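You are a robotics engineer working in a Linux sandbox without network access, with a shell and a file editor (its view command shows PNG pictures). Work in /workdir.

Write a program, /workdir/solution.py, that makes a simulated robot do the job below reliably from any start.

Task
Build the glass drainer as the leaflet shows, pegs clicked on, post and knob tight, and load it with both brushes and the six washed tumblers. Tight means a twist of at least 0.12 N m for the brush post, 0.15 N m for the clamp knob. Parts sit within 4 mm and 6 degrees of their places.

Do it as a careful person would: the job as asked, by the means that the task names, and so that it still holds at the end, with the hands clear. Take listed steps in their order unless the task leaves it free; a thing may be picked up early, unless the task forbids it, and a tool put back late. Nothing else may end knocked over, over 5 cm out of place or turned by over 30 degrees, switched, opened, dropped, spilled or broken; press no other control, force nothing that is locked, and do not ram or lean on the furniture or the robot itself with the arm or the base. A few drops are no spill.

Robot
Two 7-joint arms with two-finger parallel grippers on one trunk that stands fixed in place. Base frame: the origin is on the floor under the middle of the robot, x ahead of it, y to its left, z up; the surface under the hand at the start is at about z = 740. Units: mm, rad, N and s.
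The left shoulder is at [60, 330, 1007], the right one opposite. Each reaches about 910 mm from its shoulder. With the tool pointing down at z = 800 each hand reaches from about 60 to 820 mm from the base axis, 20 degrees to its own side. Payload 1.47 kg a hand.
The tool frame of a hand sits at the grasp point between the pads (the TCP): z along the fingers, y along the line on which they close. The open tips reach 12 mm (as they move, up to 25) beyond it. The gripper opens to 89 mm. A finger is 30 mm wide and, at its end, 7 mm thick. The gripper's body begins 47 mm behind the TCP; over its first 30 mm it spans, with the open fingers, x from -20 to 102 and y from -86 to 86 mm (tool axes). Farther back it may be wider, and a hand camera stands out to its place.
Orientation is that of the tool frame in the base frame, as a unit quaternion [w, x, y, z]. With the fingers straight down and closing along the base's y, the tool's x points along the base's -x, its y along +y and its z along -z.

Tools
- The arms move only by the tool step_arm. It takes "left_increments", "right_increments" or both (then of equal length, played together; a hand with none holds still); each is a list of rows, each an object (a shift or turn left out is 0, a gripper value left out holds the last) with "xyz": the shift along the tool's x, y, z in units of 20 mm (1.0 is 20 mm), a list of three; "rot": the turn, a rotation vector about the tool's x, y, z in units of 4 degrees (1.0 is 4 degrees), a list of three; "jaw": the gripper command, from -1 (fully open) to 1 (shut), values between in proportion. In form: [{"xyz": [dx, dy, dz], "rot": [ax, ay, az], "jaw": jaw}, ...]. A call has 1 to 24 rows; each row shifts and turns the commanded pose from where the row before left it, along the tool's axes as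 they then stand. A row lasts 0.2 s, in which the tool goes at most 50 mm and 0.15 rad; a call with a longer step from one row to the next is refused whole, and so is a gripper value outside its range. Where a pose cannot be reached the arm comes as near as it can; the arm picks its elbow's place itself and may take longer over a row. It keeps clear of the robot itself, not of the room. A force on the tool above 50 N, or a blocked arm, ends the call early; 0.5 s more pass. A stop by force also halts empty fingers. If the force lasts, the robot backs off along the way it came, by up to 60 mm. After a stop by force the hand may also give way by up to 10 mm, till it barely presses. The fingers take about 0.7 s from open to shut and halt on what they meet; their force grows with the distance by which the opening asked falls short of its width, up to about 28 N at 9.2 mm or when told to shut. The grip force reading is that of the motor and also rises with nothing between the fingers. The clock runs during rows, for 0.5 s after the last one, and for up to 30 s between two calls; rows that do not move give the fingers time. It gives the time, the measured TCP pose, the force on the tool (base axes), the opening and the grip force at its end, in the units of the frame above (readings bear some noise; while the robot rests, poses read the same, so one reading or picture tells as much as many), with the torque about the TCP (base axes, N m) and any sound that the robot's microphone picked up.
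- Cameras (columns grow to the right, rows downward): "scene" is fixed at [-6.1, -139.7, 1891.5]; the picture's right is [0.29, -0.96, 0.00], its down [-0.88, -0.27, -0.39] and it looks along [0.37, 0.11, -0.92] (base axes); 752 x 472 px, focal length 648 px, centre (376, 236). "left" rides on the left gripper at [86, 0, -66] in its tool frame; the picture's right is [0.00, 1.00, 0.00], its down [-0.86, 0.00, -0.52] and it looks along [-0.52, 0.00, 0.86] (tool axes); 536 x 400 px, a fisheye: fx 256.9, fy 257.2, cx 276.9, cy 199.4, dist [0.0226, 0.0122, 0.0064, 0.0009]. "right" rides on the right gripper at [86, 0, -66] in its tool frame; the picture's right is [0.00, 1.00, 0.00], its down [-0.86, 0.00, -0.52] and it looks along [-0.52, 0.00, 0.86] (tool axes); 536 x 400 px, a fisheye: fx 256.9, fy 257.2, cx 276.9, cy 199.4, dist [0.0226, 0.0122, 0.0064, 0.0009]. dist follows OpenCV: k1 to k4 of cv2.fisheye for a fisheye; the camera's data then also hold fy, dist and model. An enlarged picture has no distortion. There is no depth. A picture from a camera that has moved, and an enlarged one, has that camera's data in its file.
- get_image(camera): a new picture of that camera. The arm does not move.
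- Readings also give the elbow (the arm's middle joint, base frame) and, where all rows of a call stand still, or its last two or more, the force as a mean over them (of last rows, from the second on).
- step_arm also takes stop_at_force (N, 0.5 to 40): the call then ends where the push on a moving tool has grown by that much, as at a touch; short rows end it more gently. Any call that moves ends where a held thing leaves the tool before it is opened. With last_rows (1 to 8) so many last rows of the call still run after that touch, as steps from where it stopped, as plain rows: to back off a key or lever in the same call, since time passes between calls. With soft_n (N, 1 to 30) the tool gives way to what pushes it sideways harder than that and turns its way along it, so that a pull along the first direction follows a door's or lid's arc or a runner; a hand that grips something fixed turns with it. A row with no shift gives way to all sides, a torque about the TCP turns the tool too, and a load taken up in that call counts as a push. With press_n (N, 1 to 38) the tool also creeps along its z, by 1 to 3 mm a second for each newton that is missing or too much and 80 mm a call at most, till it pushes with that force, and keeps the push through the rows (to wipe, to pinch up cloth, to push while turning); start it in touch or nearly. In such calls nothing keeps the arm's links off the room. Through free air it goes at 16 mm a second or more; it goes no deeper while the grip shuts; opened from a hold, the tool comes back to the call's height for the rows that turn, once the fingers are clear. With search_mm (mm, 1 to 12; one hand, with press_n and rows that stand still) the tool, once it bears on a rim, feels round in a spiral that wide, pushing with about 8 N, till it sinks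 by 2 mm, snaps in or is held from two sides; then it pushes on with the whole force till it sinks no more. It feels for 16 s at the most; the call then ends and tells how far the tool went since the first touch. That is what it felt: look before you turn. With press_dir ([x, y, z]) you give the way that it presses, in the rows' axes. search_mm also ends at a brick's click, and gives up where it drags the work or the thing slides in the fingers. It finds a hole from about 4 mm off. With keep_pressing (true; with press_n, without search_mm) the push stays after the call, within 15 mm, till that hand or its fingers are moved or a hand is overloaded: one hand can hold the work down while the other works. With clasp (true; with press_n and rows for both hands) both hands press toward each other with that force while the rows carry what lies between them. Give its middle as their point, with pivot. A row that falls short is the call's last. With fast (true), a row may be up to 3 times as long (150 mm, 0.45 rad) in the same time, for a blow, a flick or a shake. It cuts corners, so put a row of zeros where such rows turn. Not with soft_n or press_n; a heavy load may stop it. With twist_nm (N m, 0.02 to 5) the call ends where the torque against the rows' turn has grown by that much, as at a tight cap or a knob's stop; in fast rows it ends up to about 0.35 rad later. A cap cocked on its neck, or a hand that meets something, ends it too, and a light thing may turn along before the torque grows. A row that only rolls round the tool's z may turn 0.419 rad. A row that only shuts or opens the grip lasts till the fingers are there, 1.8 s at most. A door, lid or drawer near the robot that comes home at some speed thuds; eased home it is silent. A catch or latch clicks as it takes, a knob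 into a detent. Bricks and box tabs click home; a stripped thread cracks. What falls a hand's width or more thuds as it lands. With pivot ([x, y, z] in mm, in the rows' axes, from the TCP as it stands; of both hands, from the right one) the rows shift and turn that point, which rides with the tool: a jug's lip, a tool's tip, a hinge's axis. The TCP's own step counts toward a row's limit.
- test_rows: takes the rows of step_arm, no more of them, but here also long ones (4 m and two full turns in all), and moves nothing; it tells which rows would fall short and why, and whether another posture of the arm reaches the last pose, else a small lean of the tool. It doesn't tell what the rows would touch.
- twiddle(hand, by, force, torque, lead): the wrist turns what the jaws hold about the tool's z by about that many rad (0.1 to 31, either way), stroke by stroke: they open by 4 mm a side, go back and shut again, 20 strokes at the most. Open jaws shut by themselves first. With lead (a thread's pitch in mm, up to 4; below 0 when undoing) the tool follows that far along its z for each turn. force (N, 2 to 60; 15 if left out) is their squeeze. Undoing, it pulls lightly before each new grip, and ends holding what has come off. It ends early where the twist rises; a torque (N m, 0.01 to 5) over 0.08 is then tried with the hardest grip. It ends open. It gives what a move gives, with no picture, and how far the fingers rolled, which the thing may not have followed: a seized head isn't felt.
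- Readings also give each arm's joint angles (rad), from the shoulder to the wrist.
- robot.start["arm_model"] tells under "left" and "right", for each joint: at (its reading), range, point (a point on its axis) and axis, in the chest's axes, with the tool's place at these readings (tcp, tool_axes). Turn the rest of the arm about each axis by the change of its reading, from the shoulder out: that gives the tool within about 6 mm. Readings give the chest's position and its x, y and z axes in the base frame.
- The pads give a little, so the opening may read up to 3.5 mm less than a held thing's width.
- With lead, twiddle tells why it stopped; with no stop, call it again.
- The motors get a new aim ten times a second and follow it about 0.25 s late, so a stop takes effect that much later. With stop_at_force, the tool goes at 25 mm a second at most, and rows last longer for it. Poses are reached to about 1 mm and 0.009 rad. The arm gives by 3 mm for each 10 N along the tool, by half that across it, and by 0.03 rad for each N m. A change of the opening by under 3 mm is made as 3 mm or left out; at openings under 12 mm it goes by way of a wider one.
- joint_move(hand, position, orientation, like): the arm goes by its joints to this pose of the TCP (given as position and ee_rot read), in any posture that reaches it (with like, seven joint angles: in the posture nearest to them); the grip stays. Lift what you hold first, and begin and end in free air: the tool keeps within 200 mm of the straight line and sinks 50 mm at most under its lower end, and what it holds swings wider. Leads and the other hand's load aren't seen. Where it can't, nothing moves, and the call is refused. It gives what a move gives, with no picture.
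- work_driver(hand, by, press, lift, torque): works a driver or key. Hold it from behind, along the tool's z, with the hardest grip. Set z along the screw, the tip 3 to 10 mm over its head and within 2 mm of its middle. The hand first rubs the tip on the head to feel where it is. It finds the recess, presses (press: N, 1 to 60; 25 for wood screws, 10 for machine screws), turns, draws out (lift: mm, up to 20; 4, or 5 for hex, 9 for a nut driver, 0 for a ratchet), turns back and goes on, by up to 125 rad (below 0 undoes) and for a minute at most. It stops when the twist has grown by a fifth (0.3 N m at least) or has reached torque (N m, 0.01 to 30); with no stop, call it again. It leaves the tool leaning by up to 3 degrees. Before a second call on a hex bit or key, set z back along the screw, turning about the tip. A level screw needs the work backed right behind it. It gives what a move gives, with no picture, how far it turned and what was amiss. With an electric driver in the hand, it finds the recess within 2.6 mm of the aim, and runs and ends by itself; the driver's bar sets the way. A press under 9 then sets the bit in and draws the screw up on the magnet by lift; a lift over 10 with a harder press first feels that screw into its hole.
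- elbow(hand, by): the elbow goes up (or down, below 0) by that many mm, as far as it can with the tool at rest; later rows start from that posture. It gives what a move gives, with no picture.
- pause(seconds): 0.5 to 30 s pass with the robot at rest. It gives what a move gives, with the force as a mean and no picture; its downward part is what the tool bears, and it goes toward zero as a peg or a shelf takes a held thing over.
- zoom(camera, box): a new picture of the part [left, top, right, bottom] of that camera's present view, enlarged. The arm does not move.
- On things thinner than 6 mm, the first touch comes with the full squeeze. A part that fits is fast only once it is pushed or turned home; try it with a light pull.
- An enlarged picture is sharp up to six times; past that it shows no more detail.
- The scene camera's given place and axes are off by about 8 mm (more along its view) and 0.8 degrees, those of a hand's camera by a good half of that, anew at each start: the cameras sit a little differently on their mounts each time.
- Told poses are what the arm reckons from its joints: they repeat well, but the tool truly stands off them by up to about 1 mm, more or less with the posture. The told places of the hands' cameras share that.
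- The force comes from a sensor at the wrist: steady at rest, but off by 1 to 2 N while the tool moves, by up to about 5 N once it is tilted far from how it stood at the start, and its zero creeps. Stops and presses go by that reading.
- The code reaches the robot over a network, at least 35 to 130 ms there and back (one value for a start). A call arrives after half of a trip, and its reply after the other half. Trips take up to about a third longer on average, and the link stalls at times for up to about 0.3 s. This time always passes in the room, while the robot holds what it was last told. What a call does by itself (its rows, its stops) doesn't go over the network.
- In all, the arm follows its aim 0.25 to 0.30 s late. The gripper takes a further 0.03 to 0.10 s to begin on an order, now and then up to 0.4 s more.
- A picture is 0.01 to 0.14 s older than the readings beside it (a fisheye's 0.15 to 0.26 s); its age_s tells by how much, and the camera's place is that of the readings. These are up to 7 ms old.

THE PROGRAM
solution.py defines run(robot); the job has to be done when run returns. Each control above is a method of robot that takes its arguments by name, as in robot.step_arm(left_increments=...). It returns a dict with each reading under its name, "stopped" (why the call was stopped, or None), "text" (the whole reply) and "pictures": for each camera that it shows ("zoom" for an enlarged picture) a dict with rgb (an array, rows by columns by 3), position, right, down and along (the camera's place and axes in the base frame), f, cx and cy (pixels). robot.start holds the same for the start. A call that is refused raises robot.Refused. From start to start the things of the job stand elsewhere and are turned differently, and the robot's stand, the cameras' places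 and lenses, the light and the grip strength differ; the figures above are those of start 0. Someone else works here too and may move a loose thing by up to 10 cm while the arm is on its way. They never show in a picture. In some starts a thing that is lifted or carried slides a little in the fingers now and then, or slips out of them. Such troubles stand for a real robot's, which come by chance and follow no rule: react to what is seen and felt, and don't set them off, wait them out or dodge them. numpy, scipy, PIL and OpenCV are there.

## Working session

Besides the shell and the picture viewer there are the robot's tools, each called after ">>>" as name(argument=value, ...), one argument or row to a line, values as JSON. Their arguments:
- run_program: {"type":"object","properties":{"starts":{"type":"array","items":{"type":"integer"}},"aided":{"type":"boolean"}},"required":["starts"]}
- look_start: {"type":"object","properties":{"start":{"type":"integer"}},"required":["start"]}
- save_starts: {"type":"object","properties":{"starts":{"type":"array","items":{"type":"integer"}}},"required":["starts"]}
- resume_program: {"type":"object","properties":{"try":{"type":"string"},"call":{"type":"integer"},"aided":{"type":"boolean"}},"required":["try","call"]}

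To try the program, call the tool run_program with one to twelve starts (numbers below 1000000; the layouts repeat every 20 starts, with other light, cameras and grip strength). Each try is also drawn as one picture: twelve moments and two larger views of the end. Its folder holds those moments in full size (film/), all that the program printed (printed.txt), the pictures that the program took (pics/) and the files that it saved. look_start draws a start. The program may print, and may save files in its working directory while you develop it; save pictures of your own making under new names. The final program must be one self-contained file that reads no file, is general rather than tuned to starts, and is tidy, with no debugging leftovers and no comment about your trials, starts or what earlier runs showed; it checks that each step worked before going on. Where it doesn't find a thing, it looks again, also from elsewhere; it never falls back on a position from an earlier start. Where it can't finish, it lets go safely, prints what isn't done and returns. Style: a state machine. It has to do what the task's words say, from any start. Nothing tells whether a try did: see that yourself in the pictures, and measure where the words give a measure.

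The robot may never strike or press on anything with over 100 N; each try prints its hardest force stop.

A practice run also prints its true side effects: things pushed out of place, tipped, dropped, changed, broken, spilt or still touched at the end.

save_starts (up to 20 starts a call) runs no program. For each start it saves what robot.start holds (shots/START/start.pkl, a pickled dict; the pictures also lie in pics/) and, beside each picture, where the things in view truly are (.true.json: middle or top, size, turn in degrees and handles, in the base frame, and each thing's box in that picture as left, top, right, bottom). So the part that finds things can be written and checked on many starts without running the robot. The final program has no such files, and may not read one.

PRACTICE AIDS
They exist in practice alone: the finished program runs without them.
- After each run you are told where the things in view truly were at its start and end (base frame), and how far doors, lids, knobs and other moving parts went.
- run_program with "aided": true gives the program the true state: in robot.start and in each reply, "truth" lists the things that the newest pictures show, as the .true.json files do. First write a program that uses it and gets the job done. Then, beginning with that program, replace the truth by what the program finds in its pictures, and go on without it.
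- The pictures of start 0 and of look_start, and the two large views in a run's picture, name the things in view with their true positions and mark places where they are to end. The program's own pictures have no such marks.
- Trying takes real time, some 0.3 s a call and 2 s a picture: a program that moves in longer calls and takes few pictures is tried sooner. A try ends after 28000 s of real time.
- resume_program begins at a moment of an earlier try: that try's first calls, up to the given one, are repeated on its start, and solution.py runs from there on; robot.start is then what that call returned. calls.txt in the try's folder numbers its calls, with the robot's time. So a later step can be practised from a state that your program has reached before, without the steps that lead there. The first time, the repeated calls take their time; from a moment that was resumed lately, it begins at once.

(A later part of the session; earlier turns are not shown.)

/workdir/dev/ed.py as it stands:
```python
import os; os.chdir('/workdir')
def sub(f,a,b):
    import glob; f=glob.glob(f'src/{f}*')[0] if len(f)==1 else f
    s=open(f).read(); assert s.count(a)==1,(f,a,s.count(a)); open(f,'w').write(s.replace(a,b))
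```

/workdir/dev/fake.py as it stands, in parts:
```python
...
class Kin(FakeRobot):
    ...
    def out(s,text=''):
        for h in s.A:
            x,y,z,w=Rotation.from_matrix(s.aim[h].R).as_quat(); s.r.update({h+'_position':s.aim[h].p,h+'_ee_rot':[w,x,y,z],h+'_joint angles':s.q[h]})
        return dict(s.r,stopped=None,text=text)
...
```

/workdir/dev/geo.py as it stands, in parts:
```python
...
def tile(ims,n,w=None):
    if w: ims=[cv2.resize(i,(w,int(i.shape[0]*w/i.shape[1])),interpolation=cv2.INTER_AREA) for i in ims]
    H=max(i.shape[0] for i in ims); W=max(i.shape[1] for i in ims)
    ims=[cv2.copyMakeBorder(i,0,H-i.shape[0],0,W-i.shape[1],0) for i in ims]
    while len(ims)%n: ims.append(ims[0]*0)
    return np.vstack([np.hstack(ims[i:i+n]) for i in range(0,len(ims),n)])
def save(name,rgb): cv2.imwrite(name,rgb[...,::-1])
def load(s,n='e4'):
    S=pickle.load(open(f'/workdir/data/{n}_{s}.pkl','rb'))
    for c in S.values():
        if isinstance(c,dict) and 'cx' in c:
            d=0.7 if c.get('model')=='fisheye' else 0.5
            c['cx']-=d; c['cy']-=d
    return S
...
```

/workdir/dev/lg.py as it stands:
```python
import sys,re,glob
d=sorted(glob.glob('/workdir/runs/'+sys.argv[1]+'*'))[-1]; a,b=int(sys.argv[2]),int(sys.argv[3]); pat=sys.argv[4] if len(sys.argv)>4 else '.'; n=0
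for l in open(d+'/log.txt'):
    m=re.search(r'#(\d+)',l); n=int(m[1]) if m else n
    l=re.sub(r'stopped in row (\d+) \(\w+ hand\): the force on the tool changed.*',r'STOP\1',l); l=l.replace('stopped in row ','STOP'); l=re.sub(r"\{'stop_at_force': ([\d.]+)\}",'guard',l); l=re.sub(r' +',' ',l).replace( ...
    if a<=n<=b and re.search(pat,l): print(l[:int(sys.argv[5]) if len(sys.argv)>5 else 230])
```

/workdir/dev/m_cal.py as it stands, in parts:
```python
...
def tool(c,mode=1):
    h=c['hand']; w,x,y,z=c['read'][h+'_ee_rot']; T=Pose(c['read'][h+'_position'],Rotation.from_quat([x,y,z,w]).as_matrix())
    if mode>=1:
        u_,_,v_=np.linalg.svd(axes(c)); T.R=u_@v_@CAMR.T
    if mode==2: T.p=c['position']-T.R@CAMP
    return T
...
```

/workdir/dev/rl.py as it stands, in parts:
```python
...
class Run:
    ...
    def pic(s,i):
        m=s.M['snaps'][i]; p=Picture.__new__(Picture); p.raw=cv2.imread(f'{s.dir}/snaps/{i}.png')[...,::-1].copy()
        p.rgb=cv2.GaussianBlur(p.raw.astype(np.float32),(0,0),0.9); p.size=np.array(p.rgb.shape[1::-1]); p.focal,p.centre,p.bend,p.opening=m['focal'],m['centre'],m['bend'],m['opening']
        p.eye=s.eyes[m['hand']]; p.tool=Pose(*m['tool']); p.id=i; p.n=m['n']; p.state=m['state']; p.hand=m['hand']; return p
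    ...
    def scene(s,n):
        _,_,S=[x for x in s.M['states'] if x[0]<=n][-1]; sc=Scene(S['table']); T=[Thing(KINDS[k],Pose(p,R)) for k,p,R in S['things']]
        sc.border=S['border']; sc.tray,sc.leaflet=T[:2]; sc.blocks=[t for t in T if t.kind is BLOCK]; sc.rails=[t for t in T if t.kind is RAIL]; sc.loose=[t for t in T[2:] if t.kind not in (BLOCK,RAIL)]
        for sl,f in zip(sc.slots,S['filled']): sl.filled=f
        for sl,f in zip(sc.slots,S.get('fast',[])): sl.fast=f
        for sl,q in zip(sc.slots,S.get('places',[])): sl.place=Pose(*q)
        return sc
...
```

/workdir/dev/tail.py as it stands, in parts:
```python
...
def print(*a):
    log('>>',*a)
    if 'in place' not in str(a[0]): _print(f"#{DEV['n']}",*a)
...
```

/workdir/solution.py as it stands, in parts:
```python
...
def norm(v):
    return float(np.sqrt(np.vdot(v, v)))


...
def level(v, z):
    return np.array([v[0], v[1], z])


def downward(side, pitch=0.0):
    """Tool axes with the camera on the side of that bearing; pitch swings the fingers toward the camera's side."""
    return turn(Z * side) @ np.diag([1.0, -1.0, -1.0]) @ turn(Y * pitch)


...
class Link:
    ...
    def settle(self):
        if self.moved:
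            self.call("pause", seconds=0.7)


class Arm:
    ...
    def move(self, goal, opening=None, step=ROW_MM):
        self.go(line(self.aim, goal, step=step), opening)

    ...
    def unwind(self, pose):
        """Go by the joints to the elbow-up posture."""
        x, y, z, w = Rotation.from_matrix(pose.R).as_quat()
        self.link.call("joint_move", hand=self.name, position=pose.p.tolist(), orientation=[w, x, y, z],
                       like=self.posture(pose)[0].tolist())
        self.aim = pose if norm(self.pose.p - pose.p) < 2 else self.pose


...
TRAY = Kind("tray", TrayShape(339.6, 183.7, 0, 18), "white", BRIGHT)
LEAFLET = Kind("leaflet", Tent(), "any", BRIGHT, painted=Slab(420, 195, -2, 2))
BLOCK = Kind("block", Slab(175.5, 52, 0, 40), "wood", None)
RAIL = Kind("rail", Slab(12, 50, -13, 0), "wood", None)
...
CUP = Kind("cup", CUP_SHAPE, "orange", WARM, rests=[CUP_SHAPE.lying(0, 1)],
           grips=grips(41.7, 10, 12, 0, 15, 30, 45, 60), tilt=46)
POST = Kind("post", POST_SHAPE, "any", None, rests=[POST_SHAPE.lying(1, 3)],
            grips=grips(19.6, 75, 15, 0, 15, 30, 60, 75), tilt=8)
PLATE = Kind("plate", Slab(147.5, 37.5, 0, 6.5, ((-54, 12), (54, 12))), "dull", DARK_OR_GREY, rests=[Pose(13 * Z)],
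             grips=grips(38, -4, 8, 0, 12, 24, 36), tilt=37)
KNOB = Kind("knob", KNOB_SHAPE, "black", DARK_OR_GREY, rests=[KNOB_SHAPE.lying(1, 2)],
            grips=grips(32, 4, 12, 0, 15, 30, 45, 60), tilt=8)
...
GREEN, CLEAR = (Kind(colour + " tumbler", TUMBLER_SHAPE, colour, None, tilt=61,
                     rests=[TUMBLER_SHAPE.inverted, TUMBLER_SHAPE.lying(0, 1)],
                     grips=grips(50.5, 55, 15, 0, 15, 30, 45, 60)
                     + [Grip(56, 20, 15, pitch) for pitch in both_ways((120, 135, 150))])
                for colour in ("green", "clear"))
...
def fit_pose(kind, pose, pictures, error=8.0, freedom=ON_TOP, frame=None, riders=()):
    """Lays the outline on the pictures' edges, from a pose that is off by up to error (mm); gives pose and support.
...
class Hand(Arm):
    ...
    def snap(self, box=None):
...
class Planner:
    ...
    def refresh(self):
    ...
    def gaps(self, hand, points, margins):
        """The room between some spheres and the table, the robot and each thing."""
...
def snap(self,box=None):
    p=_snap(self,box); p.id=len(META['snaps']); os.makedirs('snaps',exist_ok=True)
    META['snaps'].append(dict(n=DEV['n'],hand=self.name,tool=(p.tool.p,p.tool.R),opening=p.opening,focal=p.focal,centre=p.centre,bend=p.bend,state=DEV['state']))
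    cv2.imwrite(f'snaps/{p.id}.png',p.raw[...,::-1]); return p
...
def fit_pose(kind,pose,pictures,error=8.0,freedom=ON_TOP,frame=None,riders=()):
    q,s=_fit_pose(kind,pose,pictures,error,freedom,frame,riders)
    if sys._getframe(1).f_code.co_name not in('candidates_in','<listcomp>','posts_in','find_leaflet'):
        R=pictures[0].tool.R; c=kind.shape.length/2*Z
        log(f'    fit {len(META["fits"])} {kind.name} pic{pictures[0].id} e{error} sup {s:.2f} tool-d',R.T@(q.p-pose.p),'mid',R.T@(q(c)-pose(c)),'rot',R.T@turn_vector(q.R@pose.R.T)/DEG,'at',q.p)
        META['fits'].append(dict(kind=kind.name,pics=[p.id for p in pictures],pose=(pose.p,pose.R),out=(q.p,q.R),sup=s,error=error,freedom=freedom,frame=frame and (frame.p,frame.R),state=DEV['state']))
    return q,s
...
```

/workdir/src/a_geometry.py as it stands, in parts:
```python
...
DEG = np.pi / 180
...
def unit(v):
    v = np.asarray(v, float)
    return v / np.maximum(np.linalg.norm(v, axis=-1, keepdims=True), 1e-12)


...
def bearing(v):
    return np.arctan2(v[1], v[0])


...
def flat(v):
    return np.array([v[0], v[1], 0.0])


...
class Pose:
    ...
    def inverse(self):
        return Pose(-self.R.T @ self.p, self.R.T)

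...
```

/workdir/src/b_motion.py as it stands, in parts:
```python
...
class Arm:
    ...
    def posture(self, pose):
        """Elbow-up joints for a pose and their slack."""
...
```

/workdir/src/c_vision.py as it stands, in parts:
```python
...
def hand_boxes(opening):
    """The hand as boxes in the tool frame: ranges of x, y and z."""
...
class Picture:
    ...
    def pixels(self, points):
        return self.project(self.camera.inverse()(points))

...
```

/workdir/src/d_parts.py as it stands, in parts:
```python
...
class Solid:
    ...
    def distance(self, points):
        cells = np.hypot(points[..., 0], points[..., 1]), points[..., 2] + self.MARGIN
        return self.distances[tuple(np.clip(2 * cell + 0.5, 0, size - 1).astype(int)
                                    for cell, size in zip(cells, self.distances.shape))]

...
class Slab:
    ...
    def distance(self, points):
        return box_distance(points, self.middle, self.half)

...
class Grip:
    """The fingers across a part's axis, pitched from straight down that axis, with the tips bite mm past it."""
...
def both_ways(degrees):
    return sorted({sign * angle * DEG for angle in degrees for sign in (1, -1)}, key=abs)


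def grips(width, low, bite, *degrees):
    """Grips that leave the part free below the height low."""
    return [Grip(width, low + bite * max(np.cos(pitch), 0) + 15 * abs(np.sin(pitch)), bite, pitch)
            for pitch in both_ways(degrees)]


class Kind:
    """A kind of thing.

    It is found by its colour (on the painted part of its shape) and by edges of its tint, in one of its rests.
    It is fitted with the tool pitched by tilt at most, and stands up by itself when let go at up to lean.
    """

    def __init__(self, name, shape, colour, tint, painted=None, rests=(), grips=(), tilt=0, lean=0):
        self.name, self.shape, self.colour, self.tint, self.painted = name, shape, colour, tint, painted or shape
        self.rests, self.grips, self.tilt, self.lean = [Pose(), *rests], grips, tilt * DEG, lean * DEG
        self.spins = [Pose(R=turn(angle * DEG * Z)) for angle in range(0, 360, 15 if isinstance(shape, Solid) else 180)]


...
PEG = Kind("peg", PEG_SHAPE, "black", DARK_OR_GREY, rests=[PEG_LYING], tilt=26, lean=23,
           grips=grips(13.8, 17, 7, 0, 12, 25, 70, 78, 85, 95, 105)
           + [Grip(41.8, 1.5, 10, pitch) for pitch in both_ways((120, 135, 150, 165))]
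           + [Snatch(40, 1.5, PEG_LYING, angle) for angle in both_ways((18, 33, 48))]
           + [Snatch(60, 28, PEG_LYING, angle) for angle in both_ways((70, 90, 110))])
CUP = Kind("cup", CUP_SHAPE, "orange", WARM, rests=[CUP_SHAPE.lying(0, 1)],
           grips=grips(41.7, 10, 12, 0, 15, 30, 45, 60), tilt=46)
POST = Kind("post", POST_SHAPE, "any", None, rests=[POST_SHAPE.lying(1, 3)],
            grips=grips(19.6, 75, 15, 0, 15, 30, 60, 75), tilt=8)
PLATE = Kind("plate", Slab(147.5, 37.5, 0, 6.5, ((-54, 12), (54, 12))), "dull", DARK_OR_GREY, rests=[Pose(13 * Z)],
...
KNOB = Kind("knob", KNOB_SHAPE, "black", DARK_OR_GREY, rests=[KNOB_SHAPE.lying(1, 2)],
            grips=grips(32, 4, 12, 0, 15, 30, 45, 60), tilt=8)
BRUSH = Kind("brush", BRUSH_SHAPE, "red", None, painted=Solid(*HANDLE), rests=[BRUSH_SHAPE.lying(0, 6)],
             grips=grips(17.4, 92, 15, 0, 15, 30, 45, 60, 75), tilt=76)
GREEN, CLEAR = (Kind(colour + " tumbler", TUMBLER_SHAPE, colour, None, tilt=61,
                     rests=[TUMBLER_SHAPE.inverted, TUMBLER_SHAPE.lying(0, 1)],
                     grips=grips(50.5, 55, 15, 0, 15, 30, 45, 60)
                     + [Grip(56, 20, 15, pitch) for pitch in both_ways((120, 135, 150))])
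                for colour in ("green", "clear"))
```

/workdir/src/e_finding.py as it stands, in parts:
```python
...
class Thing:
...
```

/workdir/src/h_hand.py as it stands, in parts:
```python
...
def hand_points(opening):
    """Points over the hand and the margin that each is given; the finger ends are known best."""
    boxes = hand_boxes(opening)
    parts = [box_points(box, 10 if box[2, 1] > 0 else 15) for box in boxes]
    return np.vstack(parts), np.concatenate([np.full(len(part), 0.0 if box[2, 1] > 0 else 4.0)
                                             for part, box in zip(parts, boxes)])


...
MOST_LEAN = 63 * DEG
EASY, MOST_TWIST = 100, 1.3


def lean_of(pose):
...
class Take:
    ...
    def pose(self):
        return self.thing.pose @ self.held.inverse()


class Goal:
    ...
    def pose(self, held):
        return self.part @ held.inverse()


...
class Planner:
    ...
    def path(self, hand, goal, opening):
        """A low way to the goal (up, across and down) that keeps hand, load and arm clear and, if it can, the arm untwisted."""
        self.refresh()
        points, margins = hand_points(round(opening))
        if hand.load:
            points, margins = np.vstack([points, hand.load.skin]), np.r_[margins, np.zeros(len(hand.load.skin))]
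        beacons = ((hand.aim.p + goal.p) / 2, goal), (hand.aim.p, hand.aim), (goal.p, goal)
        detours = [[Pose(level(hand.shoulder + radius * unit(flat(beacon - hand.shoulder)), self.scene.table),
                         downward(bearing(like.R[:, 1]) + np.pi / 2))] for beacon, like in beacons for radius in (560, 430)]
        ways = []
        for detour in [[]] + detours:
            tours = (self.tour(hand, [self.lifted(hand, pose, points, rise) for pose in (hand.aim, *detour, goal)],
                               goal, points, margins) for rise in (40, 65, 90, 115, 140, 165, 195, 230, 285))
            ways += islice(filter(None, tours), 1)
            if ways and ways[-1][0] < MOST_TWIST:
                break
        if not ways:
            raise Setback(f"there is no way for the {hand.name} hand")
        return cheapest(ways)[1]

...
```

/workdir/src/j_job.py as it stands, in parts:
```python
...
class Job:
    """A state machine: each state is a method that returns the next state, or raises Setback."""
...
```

```bash
cd /workdir && python -c "
from PIL import Image
im=Image.open('runs/027_start58/film/04_231s.png'); print(im.size)"; head -30 dev/xh.py | cut -c1-220
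```

```text
(640, 400)
def rep(arm,r,tag=''):
    print(tag,arm.name[0],arm.pose.p,'yaw',round(bearing(arm.pose.R[:,0])/DEG,1),'w',arm.opening,'g',arm.reading('gripper_force'),'F',arm.reading('ft_force'),'M',arm.reading('moment'),'t',r['time'],extra(r))
TR=Pose([488,-17.5,740],turn(Z*-93.2*DEG))
def back(p,d): return p.shifted(-d*p.axis)
def begin(robot):
    fresh=robot.start['time']<0.1
    if 'arm_model' not in robot.start: robot.start['arm_model']=pickle.load(open('/workdir/shots/0/start.pkl','rb'))['arm_model']; print('model loaded')
    link=Link(robot); L=Arm(link,'left'); R=Arm(link,'right'); A=(L,R)
    if fresh:
        r=play_together(link,{a:line(a.aim,Pose([400,300*a.side,1080],a.aim.R)) for a in A})
        for a in A: a.unwind(Pose([330,430*a.side,1050],downward(0)))
    return link,L,R
HB=[170,160,390,380]
CAL20={'left': [-1.885, -0.335, 6.027, 0.02, 0.42, -0.084], 'right': [-1.272, 0.606, -1.542, 0.173, 0.142, 0.013]}
def eyes20():
    st=pickle.load(open('/workdir/shots/0/start.pkl','rb')); out={}
    u,_,v=np.linalg.svd(CAMR@turn(X*0.06*DEG))
    for h in CAL20:
        e=Eye(st['pictures'][h],Pose()); e.told=Pose([86.,0,-66],u@v); e.mount=e.corrected(np.array(CAL20[h])); out[h]=e
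    return out
def pic(name,arm,E,**k):
    c=shot(name,arm,**k); return Picture(c,E[arm.name],arm.pose.p,arm.opening)
```

View /workdir/runs/027_start58/film/04_231s.png

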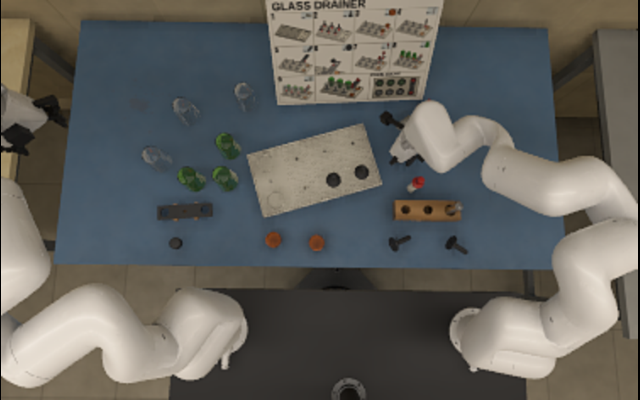

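```bash
cd /workdir/dev && cat > q3.py <<'E'
from rl import *
import fake
R=Run('027_start58'); sc=R.scene(101)
b=[t for t in sc.loose if t.kind is BRUSH and t.pose.p[0]>600][0]
peg=[t for t in sc.loose if t.kind is PEG and abs(t.pose.p[0]-520)<5][0]
rb=fake.Kin(18); J=Job(rb); J.scene=J.planner.scene=sc; h=J.hands[1]
T=Pose([541.3,-152.4,771.4],R.pic(22).tool.R); h.aim=T; rb.aim['right']=T; rb.q['right']=h.posture(T)[0]; J.link.readings=rb.out()
sc.loose.remove(peg); h.load=Thing(PEG,T.inverse()@peg.pose); G=R.pic(23).tool
P=J.planner.path(h,G,14); pts,m=hand_points(14); print(len(P))
for q in P:
    d=b.distance(q(pts)); i=d.argmin(); print(q.p.round(),round(bearing(q.R[:,0])/DEG),d[i].round(1),pts[i],'top',q.inverse()(b.pose(121*Z)).round())
E
python q3.py
```

```text
19
[ 541. -152.  784.] 43 17.5 [ 70.    13.   -72.67] top [ 66.  39. -78.]
[ 541. -152.  815.] 43 22.4 [ 70.  13. -60.] top [ 66.  39. -47.]
[ 541. -152.  830.] 43 34.3 [ 70.  13. -60.] top [ 66.  39. -32.]
[ 541. -152.  836.] 43 39.4 [ 70.  13. -60.] top [ 66.  39. -25.]
[ 541. -152.  836.] 43 39.4 [ 70.  13. -60.] top [ 66.  39. -25.]
[ 540. -161.  836.] 40 36.1 [ 70.  13. -60.] top [ 75.  30. -25.]
[ 536. -181.  836.] 33 34.0 [ 95.33   0.   -60.  ] top [ 92.   5. -26.]
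[ 533. -202.  836.] 26 34.2 [108. -13. -60.] top [104. -23. -26.]
[ 530. -223.  836.] 19 48.1 [108. -13. -60.] top [110. -55. -26.]
[ 526. -244.  836.] 12 74.7 [108. -13. -60.] top [111. -88. -26.]
[ 523. -264.  836.] 5 100.8 [ 24. -50. -46.] top [ 104. -121.  -26.]
[ 521. -275.  836.] 1 108.2 [ 24. -50. -46.] top [  98. -137.  -26.]
[ 520. -279.  836.] 0 111.4 [ 10.   -57.46 -21.94] top [  96. -144.  -26.]
[ 520. -279.  836.] 0 111.4 [ 10.   -57.46 -21.94] top [  96. -144.  -26.]
[ 520. -279.  829.] 0 109.7 [ 10.   -57.46 -21.94] top [  95. -144.  -34.]
[ 520. -279.  810.] 0 105.4 [ 36. -50. -75.] top [  95. -144.  -52.]
[ 520. -279.  801.] 0 103.7 [ 36. -50. -75.] top [  95. -144.  -62.]
[ 520. -279.  797.] 0 103.1 [ 36. -50. -75.] top [  95. -144.  -65.]
[ 520. -279.  797.] 0 103.1 [ 36. -50. -75.] top [  95. -144.  -65.]
```

```bash
cd /workdir && for d in runs/00[1-7]_start0 runs/01[0-3]*; do echo $d $(ls $d | tr '\n' ' ' | cut -c1-400); done; grep -n "86\|102" start0/pics/000_left.json | head
```

```text
runs/001_start0 pics
runs/003_start0 calls.txt film film.png pics printed.txt solution.py
runs/004_start0 calls.txt film film.png log.pkl pics printed.txt solution.py
runs/005_start0 calls.txt film film.png log.pkl pics printed.txt solution.py
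runs/006_start0 calls.txt film film.png log.pkl pics printed.txt solution.py
runs/007_start0 calls.txt film film.png pics printed.txt shots.pkl solution.py
runs/010_start0 calls.txt film film.png pics printed.txt shots.pkl solution.py
runs/010_start20 calls.txt film film.png pics printed.txt shots.pkl solution.py
runs/011_start20 calls.txt film film.png pics printed.txt shots.pkl solution.py
runs/012_start20 calls.txt film film.png pics printed.txt shots.pkl solution.py
runs/013_start20 calls.txt film film.png pics printed.txt shots.pkl solution.py
```

```bash
cd /workdir && cat > dev/xw.py <<'E'

import pickle
np.set_printoptions(precision=1, suppress=True, linewidth=200)
def run(robot):
    J=Job(robot); L,R=J.hands
    for h in J.hands: h.unwind(h.home)
    def truth(r): return r['truth']
    # look at the right hand from the left one
    shots=[]
    for side in (90,45,0,-90):
        R.move(Pose([480,-110,960],downward(side*DEG)),35)
        for z,pitch in ((1010,60),(880,90)):
            L.move(Pose([480,130,z],downward(-90*DEG,pitch*DEG)),89)
            J.link.settle(); r=robot.get_image(camera='left'); d=r['pictures']['left']
            shots.append((dict(d),(L.pose.p,L.pose.R),(R.pose.p,R.pose.R),R.opening))
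    pickle.dump((shots,(L.eye.told.p,L.eye.told.R)),open('hand.pkl','wb'))
    L.move(Pose([480,300,1040],downward(0)))
    R.move(Pose([520,-150,950],downward(43*DEG)),10)
    J.link.settle(); r=robot.get_image(camera='right')
    for t in r['truth']: print(str(t)[:300])
    def brush():
        J.link.settle(); r=robot.get_image(camera='right')
        b=[t for t in r['truth'] if 'brush' in str(t.get('name','')).lower() and 'post' not in str(t.get('name','')).lower()]
        b=[np.array(t.get('middle',t.get('top'))) for t in b]; b=[p for p in b if p[0]>560]
        return b[0] if b else None
    b0=brush(); print('brush',b0)
    Rr=downward(20*DEG)
    for x,ztop in ((86,-90),(66,-90),(50,-90),(86,-65),(66,-65),(86,-52),(110,-90)):
        def at(y,dz=0):
            return Pose(np.array([b0[0],b0[1],861+dz])-Rr@[x,y,ztop],Rr)
        R.move(at(-70,130)); R.move(at(-70),step=20); b1=brush(); out=[]
        for y in range(-62,-9,3):
            R.move(at(y),step=3); b=brush(); d=None if b is None or b1 is None else round(norm(b-b1),1); out.append((y,d))
            if d is not None and d>0.7: break
        print(x,ztop,out[-4:],flush=True)
        R.move(at(-70),step=2); R.move(at(-70,130)); b=brush()
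        if b is None or abs(b[2]-b0[2])>5: print('fell',b); return
        b0=b
E
cat src/*.py dev/xw.py > solution.py; python - <<'E'
import json,glob
f=glob.glob('/workdir/shots/18/pics/*scene.true.json')[0]
for t in json.load(open(f))[:40] if isinstance(json.load(open(f)),list) else json.load(open(f))['things']: print(str(t)[:230])
E
```

```text
Traceback (most recent call last):
  File "<stdin>", line 2, in <module>
IndexError: list index out of range
```

```bash
cd /workdir && ls shots/18 shots/18/pics; python - <<'E'
import json,glob
f=glob.glob('/workdir/shots/18/**/*scene*.true.json',recursive=True)[0]
d=json.load(open(f))
for t in (d if isinstance(d,list) else d['things']): print(str(t)[:200])
E
```

```text
shots/18:
pics
start.pkl

shots/18/pics:
000_left.json
000_left.png
000_right.json
000_right.png
000_scene.json
000_scene.pngTraceback (most recent call last):
  File "<stdin>", line 2, in <module>
IndexError: list index out of range
```

```bash
cd /workdir && find . -name "*.true.json" | head -5; python - <<'E'
import json,pickle
d=json.load(open('/workdir/shots/18/pics/000_scene.json')); print(d.keys())
s=pickle.load(open('/workdir/shots/18/start.pkl','rb')); print(s.keys())
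E
grep -n "truth" -r dev/*.py | head -5 | cut -c1-200
```

```text
dict_keys(['position', 'right', 'down', 'along', 'f', 'cx', 'cy', 'age_s'])
dict_keys(['stopped', 'text', 'time', 'left_position', 'left_ee_rot', 'left_ft_force', 'left_moment', 'left_width', 'left_gripper_force', 'left_joint angles', 'left_elbow', 'right_position', 'right_ee_rot', 'right_ft_force', 'right_moment', 'right_width', 'right_gripper_force', 'right_joint angles', 'right_elbow', 'chest position', 'chest axes', 'pictures', 'arm_model'])
dev/xw.py:7:    def truth(r): return r['truth']
dev/xw.py:20:    for t in r['truth']: print(str(t)[:300])
dev/xw.py:23:        b=[t for t in r['truth'] if 'brush' in str(t.get('name','')).lower() and 'post' not in str(t.get('name','')).lower()]
```

```bash
cd /workdir && cat > dev/xw.py <<'E'

import pickle
np.set_printoptions(precision=1, suppress=True, linewidth=200)
def run(robot):
    J=Job(robot); L,R=J.hands
    for h in J.hands: h.unwind(h.home)
    shots=[]
    L.move(Pose([480,300,1040],downward(-90*DEG)))
    for side in (90,45,0,-90):
        R.move(Pose([480,-130,960],downward(side*DEG)),35)
        for z,pitch in ((1060,45),(930,80)):
            L.move(Pose([480,90,z],downward(-90*DEG,pitch*DEG)),89)
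            J.link.settle(); r=robot.get_image(camera='left'); d=r['pictures']['left']
            shots.append((dict(d),(L.pose.p,L.pose.R),(R.pose.p,R.pose.R),R.opening))
    pickle.dump((shots,(L.eye.told.p,L.eye.told.R)),open('hand.pkl','wb'))
    L.move(Pose([480,300,1040],downward(0)))
    S=[s for s in pickle.load(open('/workdir/runs/027_start58/meta.pkl','rb'))['states'] if s[0]<=100][-1][2]
    e=S['eyes']['right']; R.eye.mount,R.eye.table=Pose(*e[2:4]),e[4]
    R.move(Pose([520,-130,950],downward(-20*DEG)),10)
    b=Pose([616,-135,740]); b,s=fit_pose(BRUSH,b,[R.snap()],8); print(b.p,s)
    Rr=downward(-20*DEG)
    for x,ztop in ((66,-70),(86,-70),(50,-70),(86,-52),(105,-70)):
        def at(y,dz=0):
            return Pose(level(b.p,861+dz)-Rr@[x,y,ztop],Rr)
        R.move(at(-60,130)); R.move(at(-60),step=20); out=[]; t0=None
        for y in range(-54,-9,3):
            R.move(at(y),step=3); p=R.snap()
            q,s=fit_pose(BRUSH,b,[p],2,(3,3,3,0.3,0.3,8),Pose(b.p,np.array([Rr[:,1],Rr[:,2],Rr[:,0]]).T))
            t=-(Rr.T@(q(45*Z)-b.p))[1]; t0=t if t0 is None else t0; out.append((y,round(t,1),round(s,2)))
            if t-t0>1.5: break
        print(x,ztop,out,flush=True)
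        R.move(at(-60),step=2); R.move(at(-60,130)); b,s=fit_pose(BRUSH,b,[R.snap()],8); print(b.p,s)
        if s<0.5: return
E
cat src/*.py dev/xw.py > solution.py
```

```text
(no output)
```

>>> run_program(
  starts=[58],
)

```text
start 58: the program crashed; ended at 67 s after 41 calls; force stops 1, the hardest at 51 N; side effects: none; picture: runs/028_start58/film.png
truly, at the start (base frame, mm): 
truly, at the end (base frame, mm): 
[ 615.9 -134.8  740. ] 0.6724137931034483
Traceback (most recent call last):
  File "solution.py", line 1958, in run
    R.move(at(y),step=3); p=R.snap()
    ~~~~~~^^^^^^^^^^^^^^
  File "solution.py", line 270, in move
    self.go(line(self.aim, goal, step=step), opening)
    ~~~~~~~^^^^^^^^^^^^^^^^^^^^^^^^^^^^^^^^^^^^^^^^^^
  File "solution.py", line 267, in go
    raise Setback(f"the {self.name} arm did not get there: {reply['stopped'] or 'out of reach'}")
<run_path>.Setback: the right arm did not get there: stopped in row 8 (right hand): the force on the tool passed its limit at 51 N (the readings are from after the stop); the commanded pose is now the measured one
```

```bash
cd /workdir/dev && rm -f ../tmp/*.png; cat > q3.py <<'E'
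from rl import *
shots,told=pickle.load(open('/workdir/runs/028_start58/hand.pkl','rb'))
R=Run('027_start58'); eye=R.eyes['left']; ims=[]
for d,Lp,Rp,op in shots:
    p=Picture(d,eye,Lp[0],89); T=Pose(*Rp); k=2.0
    im=cv2.resize(np.clip(np.asarray(d['rgb'])*1.3,0,255).astype(np.uint8),None,fx=k,fy=k,interpolation=cv2.INTER_CUBIC)
    for box in hand_boxes(op)[10:]:
        c=np.stack(np.meshgrid(*box,indexing='ij'),-1).reshape(-1,3)
        for a in range(8):
            for b in range(a):
                if (c[a]!=c[b]).sum()==1:
                    px=(p.pixels(T(np.linspace(c[a],c[b],6)))+0.5)*k
                    cv2.polylines(im,[px.astype(np.int32)],False,(255,255,0),1)
    m=((p.pixels(T([20,0,-90]))+0.5)*k).astype(int); x0,y0=np.clip(m-[250,250],0,[im.shape[1]-500,im.shape[0]-500])
    ims.append(im[y0:y0+500,x0:x0+500])
save('/workdir/tmp/a.png',tile(ims,4))
E
python q3.py
```

```text
(no output)
```

View /workdir/tmp/a.png

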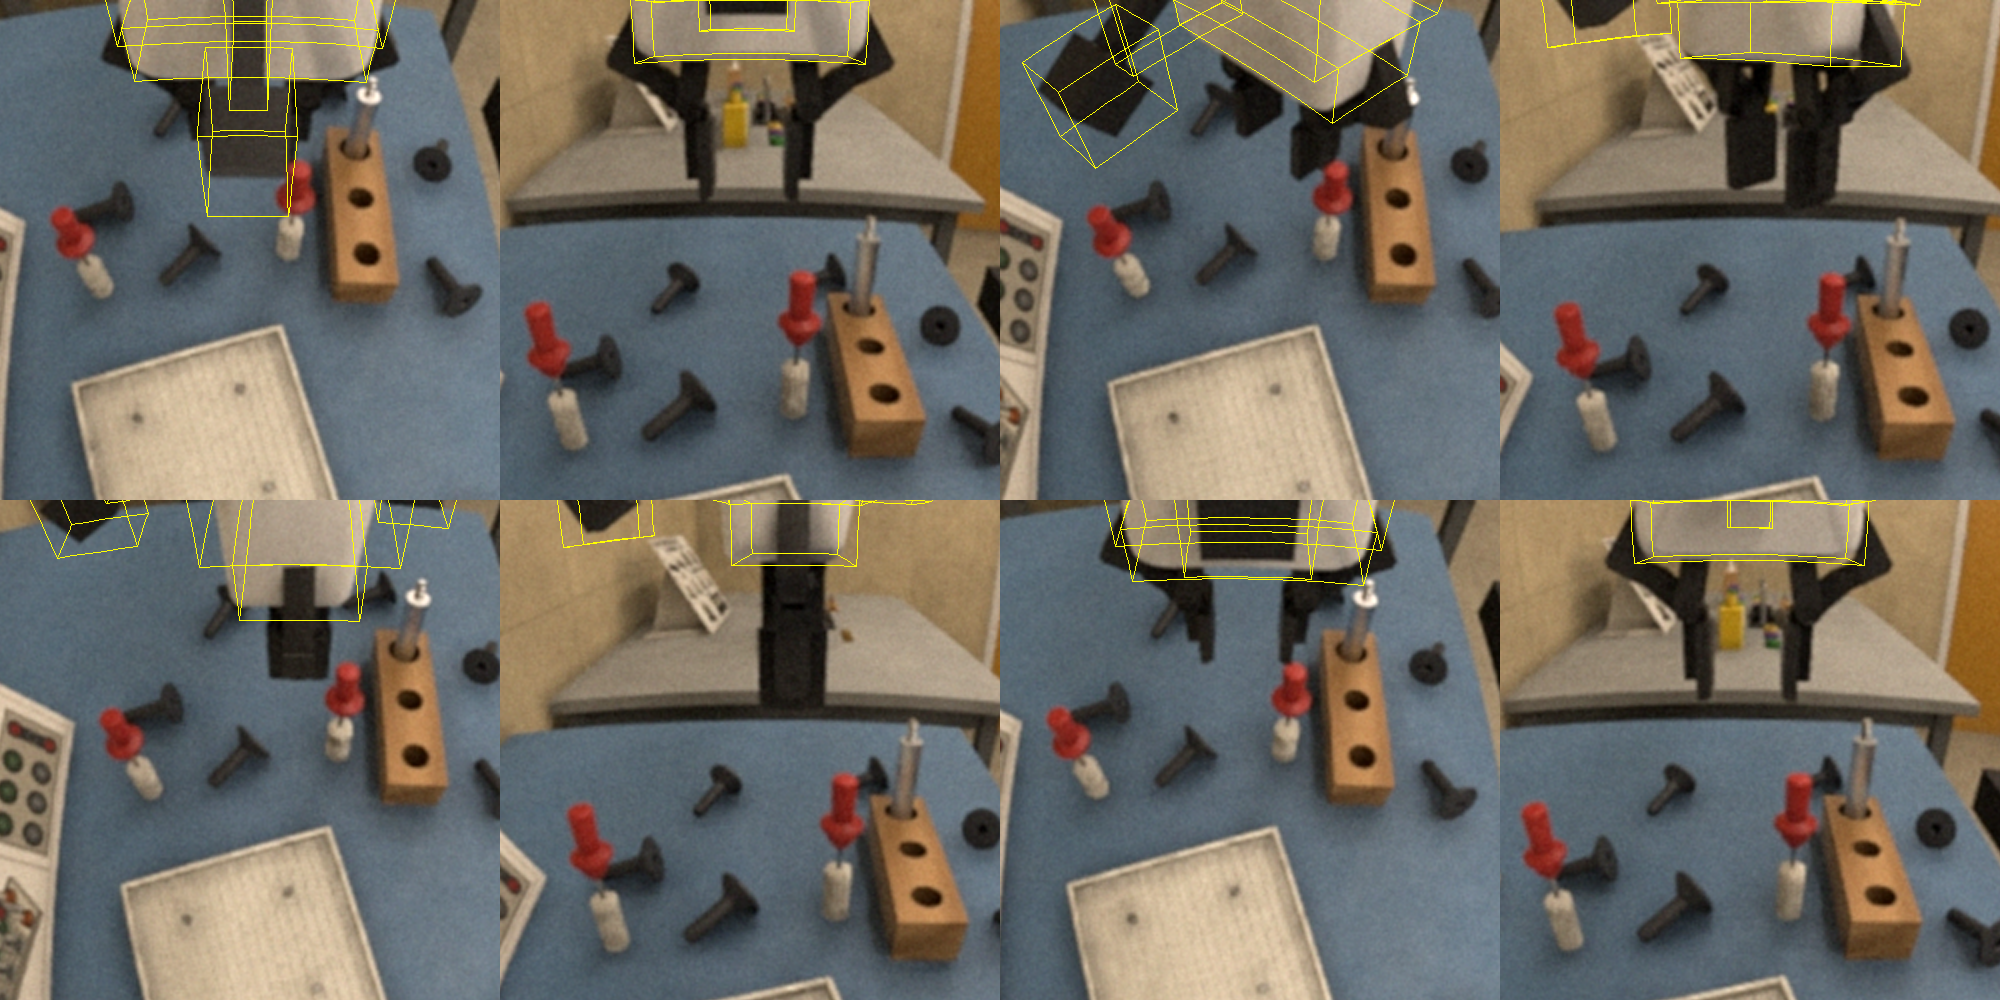

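```bash
cd /workdir && cat > dev/xw.py <<'E'

import pickle
np.set_printoptions(precision=1, suppress=True, linewidth=200)
def run(robot):
    J=Job(robot); L,R=J.hands; sc=J.scene
    for h in J.hands: h.unwind(h.home)
    S=[s for s in pickle.load(open('/workdir/runs/027_start58/meta.pkl','rb'))['states'] if s[0]<=41][-1][2]
    K={k.name:k for k in (TRAY,LEAFLET,BLOCK,RAIL,PEG,CUP,POST,PLATE,KNOB,BRUSH,GREEN,CLEAR)}; T=[Thing(K[k],Pose(p,Q)) for k,p,Q in S['things']]
    sc.tray,sc.leaflet=T[:2]; sc.loose=[t for t in T[2:] if not(t.kind is BRUSH and t.pose.p[0]>600)]; J.planner.refresh()
    e=S['eyes']['right']; R.eye.mount,R.eye.table=Pose(*e[2:4]),e[4]
    b=Pose([616,-135,740]); pts,m=hand_points(10)
    for x,ztop in ((66,-80),(86,-80),(50,-80),(86,-56),(66,-56),(105,-80)):
        def at(y,dz=0):
            return Pose(level(b.p,861+dz)-Rr@[x,sg*y,ztop],Rr)
        opts=[]
        for side in range(-90,91,10):
            for sg in (1,-1):
                Rr=downward(side*DEG); opts.append((min(J.planner.gaps(R,at(y)(pts),m).min() for y in range(-60,-9,10)),-abs(side),side,sg))
        g,_,side,sg=max(opts); Rr=downward(side*DEG); print('gap',g,side,sg)
        if g<6: continue
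        R.move(at(-60,130),10); b,s=fit_pose(BRUSH,b,[R.snap()],8); print(b.p,s)
        R.move(at(-60),step=20); out=[]; t0=None
        for y in range(-54,-9,3):
            R.move(at(y),step=3); p=R.snap()
            q,s=fit_pose(BRUSH,b,[p],2,(3,3,3,0.3,0.3,8),Pose(b.p,np.array([Rr[:,1],Rr[:,2],Rr[:,0]]).T))
            t=-sg*(Rr.T@(q(45*Z)-b.p))[1]; t0=t if t0 is None else t0; out.append((y,round(float(t),1),round(s,2)))
            if t-t0>1.5: break
        print(x,ztop,out,flush=True)
        R.move(at(-60),step=2); R.move(at(-60,130)); b,s=fit_pose(BRUSH,b,[R.snap()],8); print(b.p,s)
        if s<0.45: return
E
cat src/*.py dev/xw.py > solution.py
```

```text
(no output)
```

>>> run_program(
  starts=[58],
)

```text
start 58: the program ran to its end; ended at 272 s after 247 calls; force stops 0; side effects: none; picture: runs/029_start58/film.png
truly, at the start (base frame, mm): 
truly, at the end (base frame, mm): 
gap 10.0 -50 1
[ 616.1 -134.5  740. ] 0.958904109589041
66 -80 [(-54, 1.3, 0.98), (-51, 1.3, 1.0), (-48, 1.2, 1.0), (-45, 0.5, 0.98), (-42, 0.4, 0.96), (-39, 0.1, 1.0), (-36, 0.2, 1.0), (-33, 0.1, 0.99), (-30, -0.2, 1.0), (-27, -0.3, 1.0), (-24, -0.0, 1.0), (-21, -0.1, 0.96), (-18, -0.2, 0.96), (-15, -0.3, 0.96), (-12, -0.2, 0.96)]
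[ 616.3 -134.3  740. ] 0.9589041095890409
gap 1.2248348741810275 -40 1
gap 16.045647392390038 -70 -1
[ 616.1 -134.8  740. ] 0.88
50 -80 [(-54, 0.5, 0.89), (-51, 0.7, 0.94), (-48, 0.6, 0.91), (-45, 0.7, 0.91), (-42, 0.5, 0.97), (-39, 0.3, 0.98), (-36, 0.5, 1.0), (-33, 0.4, 1.0), (-30, 0.7, 1.0), (-27, 0.6, 1.0), (-24, 0.4, 0.98), (-21, 0.4, 1.0), (-18, -0.2, 0.91), (-15, -0.1, 0.94), (-12, -0.0, 0.98)]
[ 616.1 -134.7  740. ] 0.8
gap 21.95093639004063 -10 -1
[ 615.9 -135.3  740. ] 0.9420289855072463
86 -56 [(-54, 0.7, 0.98), (-51, 0.2, 0.95), (-48, 0.2, 1.0), (-45, -0.1, 0.94), (-42, -0.0, 0.98), (-39, -0.2, 0.98), (-36, -0.3, 1.0), (-33, -0.5, 1.0), (-30, -0.3, 0.92), (-27, -0.5, 0.96), (-24, -0.8, 0.96), (-21, -0.7, 0.93), (-18, -0.3, 0.76), (-15, -1.3, 0.63), (-12, -3.7, 0.8)]
[ 616.  -135.3  740. ] 0.9705882352941178
gap 22.0 -60 1
[ 616.6 -134.3  740. ] 0.9714285714285714
66 -56 [(-54, -0.1, 1.0), (-51, -0.2, 1.0), (-48, -0.0, 0.99), (-45, -0.2, 0.99), (-42, -0.1, 0.97), (-39, -0.0, 1.0), (-36, -0.0, 0.96), (-33, -0.4, 0.96), (-30, -0.3, 0.96), (-27, -0.5, 0.94), (-24, -0.4, 0.97), (-21, -0.5, 0.95), (-18, -0.4, 0.95), (-15, -0.6, 0.95), (-12, -0.7, 0.9)]
[ 616.5 -134.2  740. ] 0.9565217391304347
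gap 8.379418403139947 70 -1
[ 616.4 -135.4  740. ] 1.0
105 -80 [(-54, 0.8, 1.0), (-51, 0.4, 1.0), (-48, -2.2, 0.84), (-45, -1.3, 0.9), (-42, -0.1, 0.85), (-39, -0.3, 0.84), (-36, 2.7, 0.8)]
[ 616.5 -135.3  740. ] 0.9863013698630138
```

```bash
cd /workdir && rm -f tmp/*.png; python -c "
from PIL import Image
a=[Image.open('runs/027_start58/film/'+n).crop((300,60,560,280)).resize((650,550)) for n in ('01_43s.png','02_116s.png','03_158s.png')]
im=Image.new('RGB',(1950,550)); [im.paste(x,(650*i,0)) for i,x in enumerate(a)]; im.save('tmp/a.png')"; for r in 026_start42 026_start55 026_start56 027_start43 027_start46; do echo $r; python dev/lg.py $r 18 41 '#' 60 | grep -v joint | awk '{printf "%s %s %s %s %s; ",$1,$4,$5,$6,$7} END{print ""}'; done
```

```text
026_start42
#19 L [429.9 498.8 1059.5]; #23 L [489.8 670.1 1039.5]; #24 L [494.4 112.1 1042.9]; #27 L [485. 28.7 1049.8]; #30 L [490.3 669.9 1036.7]; #32 R [494.8 -25.9 1042.1]; #35 R [398.8 -51. 807.9]; #36 R [484.1 61.4 1050.8]; #39 R [555.6 -477.4 914.4]; #40 R [488.9 -669.5 1041.7]; == t83 real135  ; == t83 real136 peg ; 
026_start55
#19 L [429.5 498.7 1058.9]; #23 L [488.4 671. 1040.5]; #24 L [664.2 81.5 1041.5]; #27 L [652.1 -4. 1049.1]; #30 L [491.5 670.6 1040.9]; #32 R [617.9 -82.4 1031.6]; #35 R [606.4 1.1 1046.7]; #38 R [490.6 -670.3 1038.8]; == t75 real120  ; == t75 real121 peg ; #40 R [386.3 -215.3 833.8]; 
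026_start56
#20 L [489.2 670.5 1040.9]; #21 L [510.7 16.3 1040.]; #24 L [501.3 -68.8 1049.9]; #27 L [492.5 670.8 1039.7]; #28 R [510.2 -122.5 1043.2]; #31 R [440.2 -113.1 808.9]; #32 R [501.6 -34.5 1049.6]; #35 R [543.4 -543. 939.7]; #36 R [492.1 -670.1 1039.7]; == t74 real118  ; == t74 real119 peg ; #38 R [445. -532.2 834.3]; == t94 real136 peg ; #41 R [445.1 -532.5 821.9]; 
027_start43
#19 L [428.9 499.2 1061.7]; #23 L [490.2 670.8 1039.8]; #24 L [613.3 17.1 1040.8]; #27 L [605.4 -68.4 1049.9]; #30 L [492.1 670.3 1038.]; #32 R [615.3 -122.6 1039.8]; #35 R [605.2 -34.6 1049.3]; #38 R [488.2 -669.5 1041.6]; == t79 real159  ; == t79 real160 peg ; #40 R [404. -114. 834.8]; 
027_start46
#19 L [429.9 499.5 1061.5]; #23 L [489.2 670.1 1039.9]; #24 L [462.5 16.8 1040.6]; #27 L [384.7 37.1 805.8]; #28 L [453.4 -68. 1049.9]; #31 L [556.2 475.8 915.3]; #32 L [490.7 670.3 1042.7]; #34 R [463. -122.7 1042.8]; #37 R [453.5 -33.8 1050.7]; #40 R [490.8 -669.9 1039.2]; == t80 real154  ; == t80 real156 peg ; #41 R [497.9 -370. 833.9]; 
```

View /workdir/tmp/a.png

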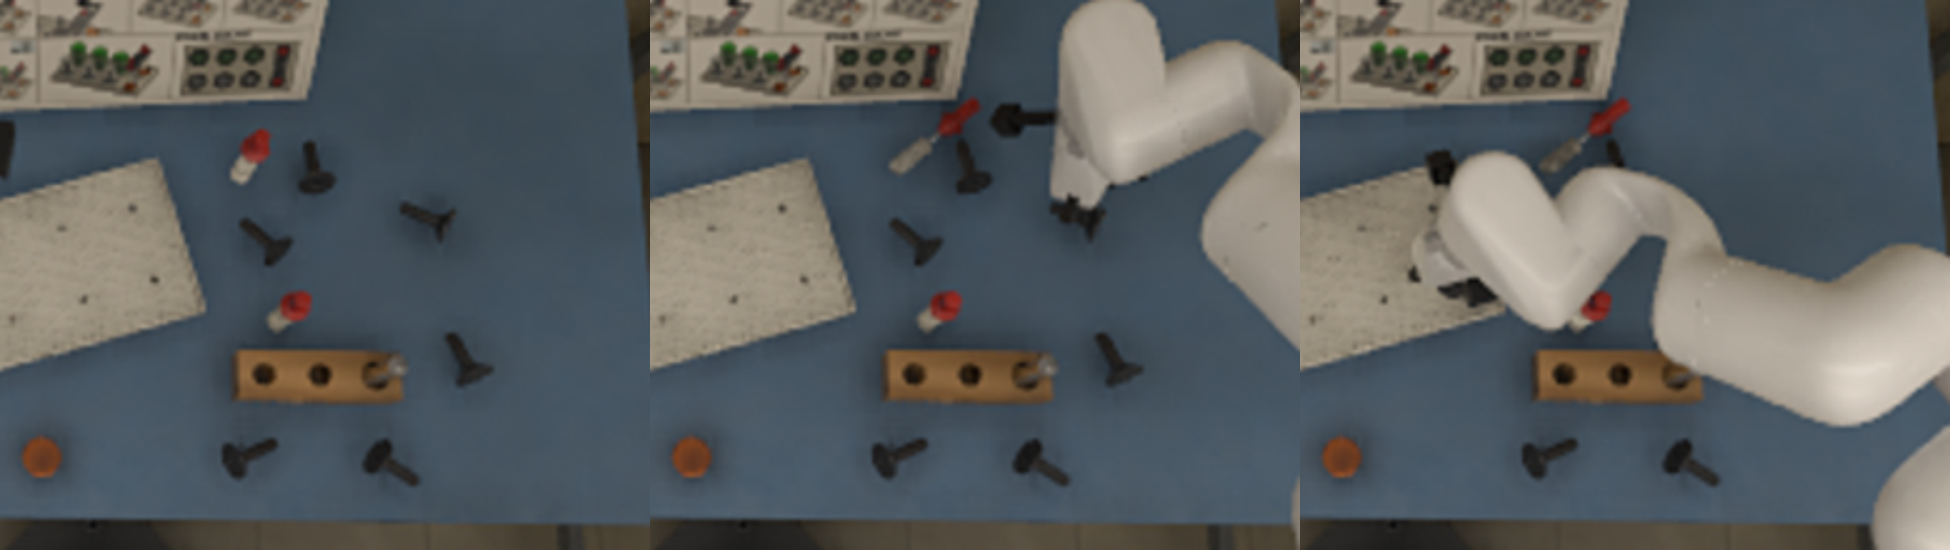

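```bash
cd /workdir/dev && rm -f ../tmp/*.png; python - <<'E'
from ed import sub
sub('h','''        detours = [[Pose(level(hand.shoulder + radius * unit(flat(beacon - hand.shoulder)), self.scene.table),
''','''        detours = [[Pose(level(hand.shoulder + radius * unit(flat(beacon - hand.shoulder)), min(hand.aim.p[2], goal.p[2])),
''')
sub('h','''                               goal, points, margins) for rise in (40, 65, 90, 115, 140, 165, 195, 230, 285))
''','''                               goal, points, margins) for rise in (LOW_FIRST if hand.load else HIGH_FIRST))
''')
sub('h','''EASY, MOST_TWIST = 100, 1.3
''','''EASY, MOST_TWIST = 100, 1.3
LOW_FIRST, HIGH_FIRST = (40, 65, 90, 115, 140, 165, 195, 230, 285), (150, 195, 230, 285, 115, 80, 40)
''')
sub('h','''        """A low way to the goal (up, across and down) that keeps hand, load and arm clear and, if it can, the arm untwisted."""
''','''        """A way to the goal (up, across and down) that keeps hand, load and arm clear and, if it can, the arm untwisted.

        A load goes low, so that it does not fall far if it slips; an empty hand goes over all loose parts.
        """
''')
sub('d','''            grips=grips(19.6, 75, 15, 0, 15, 30, 60, 75), tilt=8)''','''            grips=grips(19.6, 75, 15, 0, 15, 30, 60, 75, 90, 120), tilt=8)''')
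sub('d','''grips=grips(41.7, 10, 12, 0, 15, 30, 45, 60), tilt=46)''','''grips=grips(41.7, 10, 12, 0, 15, 30, 45, 60) + across(41.7, 10, 90, 120), tilt=46)''')
sub('d','''grips=grips(32, 4, 12, 0, 15, 30, 45, 60), tilt=8)''','''grips=grips(32, 4, 12, 0, 15, 30, 45, 60) + across(32, 9, 90, 120), tilt=8)''')
sub('d','''grips=grips(17.4, 92, 15, 0, 15, 30, 45, 60, 75), tilt=76)''','''grips=grips(17.4, 92, 15, 0, 15, 30, 45, 60, 75, 90) + across(30.8, 85, 90, 115, 135), tilt=76)''')
sub('d','''           + [Grip(41.8, 1.5, 10, pitch) for pitch in both_ways((120, 135, 150, 165))]
''','''           + across(41.8, 1.5, 120, 135, 150, 165)
''')
sub('d','''                     grips=grips(50.5, 55, 15, 0, 15, 30, 45, 60)
                     + [Grip(56, 20, 15, pitch) for pitch in both_ways((120, 135, 150))])''','''                     grips=grips(50.5, 55, 15, 0, 15, 30, 45, 60) + across(54, 40, 90) + across(56, 20, 120, 135, 150))''')
sub('d','''class Kind:
''','''def across(width, height, *degrees):
    """Grips at that height which serve to turn a lying part round."""
    return [Grip(width, height, 10 if width < 45 else 15, pitch) for pitch in both_ways(degrees)]


class Kind:
''')
E
python - <<'E'
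from rl import *
A=Run('026_start42'); B=Run('027_start43')
ia=[i for i,s in enumerate(A.M['snaps']) if s['state'] in('inspect','check')]; print([(i,A.M['snaps'][i]['n'],A.M['snaps'][i]['state']) for i in ia])
ib=[i for i,s in enumerate(B.M['snaps']) if s['n']>480]; print([(i,B.M['snaps'][i]['n'],B.M['snaps'][i]['state'],B.M['snaps'][i]['hand'][0]) for i in ib][:30])
ims=[cv2.resize(A.pic(i).raw,(804,600)) for i in (ia[-3],ia[-1])]+[cv2.resize(B.pic(i).raw,(804,600)) for i in ib[-8:-6]]
save('/workdir/tmp/a.png',tile(ims,2))
E
```

```text
[(62, 325, 'check'), (66, 343, 'check'), (73, 414, 'check'), (81, 509, 'check'), (85, 529, 'check'), (89, 548, 'check'), (93, 566, 'check'), (97, 584, 'check'), (101, 602, 'check'), (105, 621, 'check'), (109, 640, 'check'), (110, 643, 'inspect')]
[(79, 488, 'check', 'r'), (80, 492, 'approach', 'l'), (81, 502, 'survey', 'l'), (82, 503, 'survey', 'r'), (83, 506, 'survey', 'l'), (84, 507, 'survey', 'r'), (85, 510, 'survey', 'l'), (86, 511, 'survey', 'r'), (87, 514, 'survey', 'l'), (88, 515, 'survey', 'r'), (89, 521, 'survey', 'l'), (90, 522, 'survey', 'r'), (91, 525, 'survey', 'l'), (92, 526, 'survey', 'r'), (93, 529, 'survey', 'l'), (94, 530, 'survey', 'r'), (95, 533, 'survey', 'l'), (96, 534, 'survey', 'r'), (97, 538, 'approach', 'l'), (98, 544, 'carry', 'l'), (99, 545, 'insert', 'l'), (100, 553, 'check', 'l'), (101, 556, 'approach', 'l'), (102, 562, 'carry', 'l'), (103, 563, 'insert', 'l'), (104, 571, 'check', 'l'), (105, 576, 'survey', 'l'), (106, 577, 'survey', 'r'), (107, 580, 'survey', 'l'), (108, 581, 'survey', 'r')]
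```

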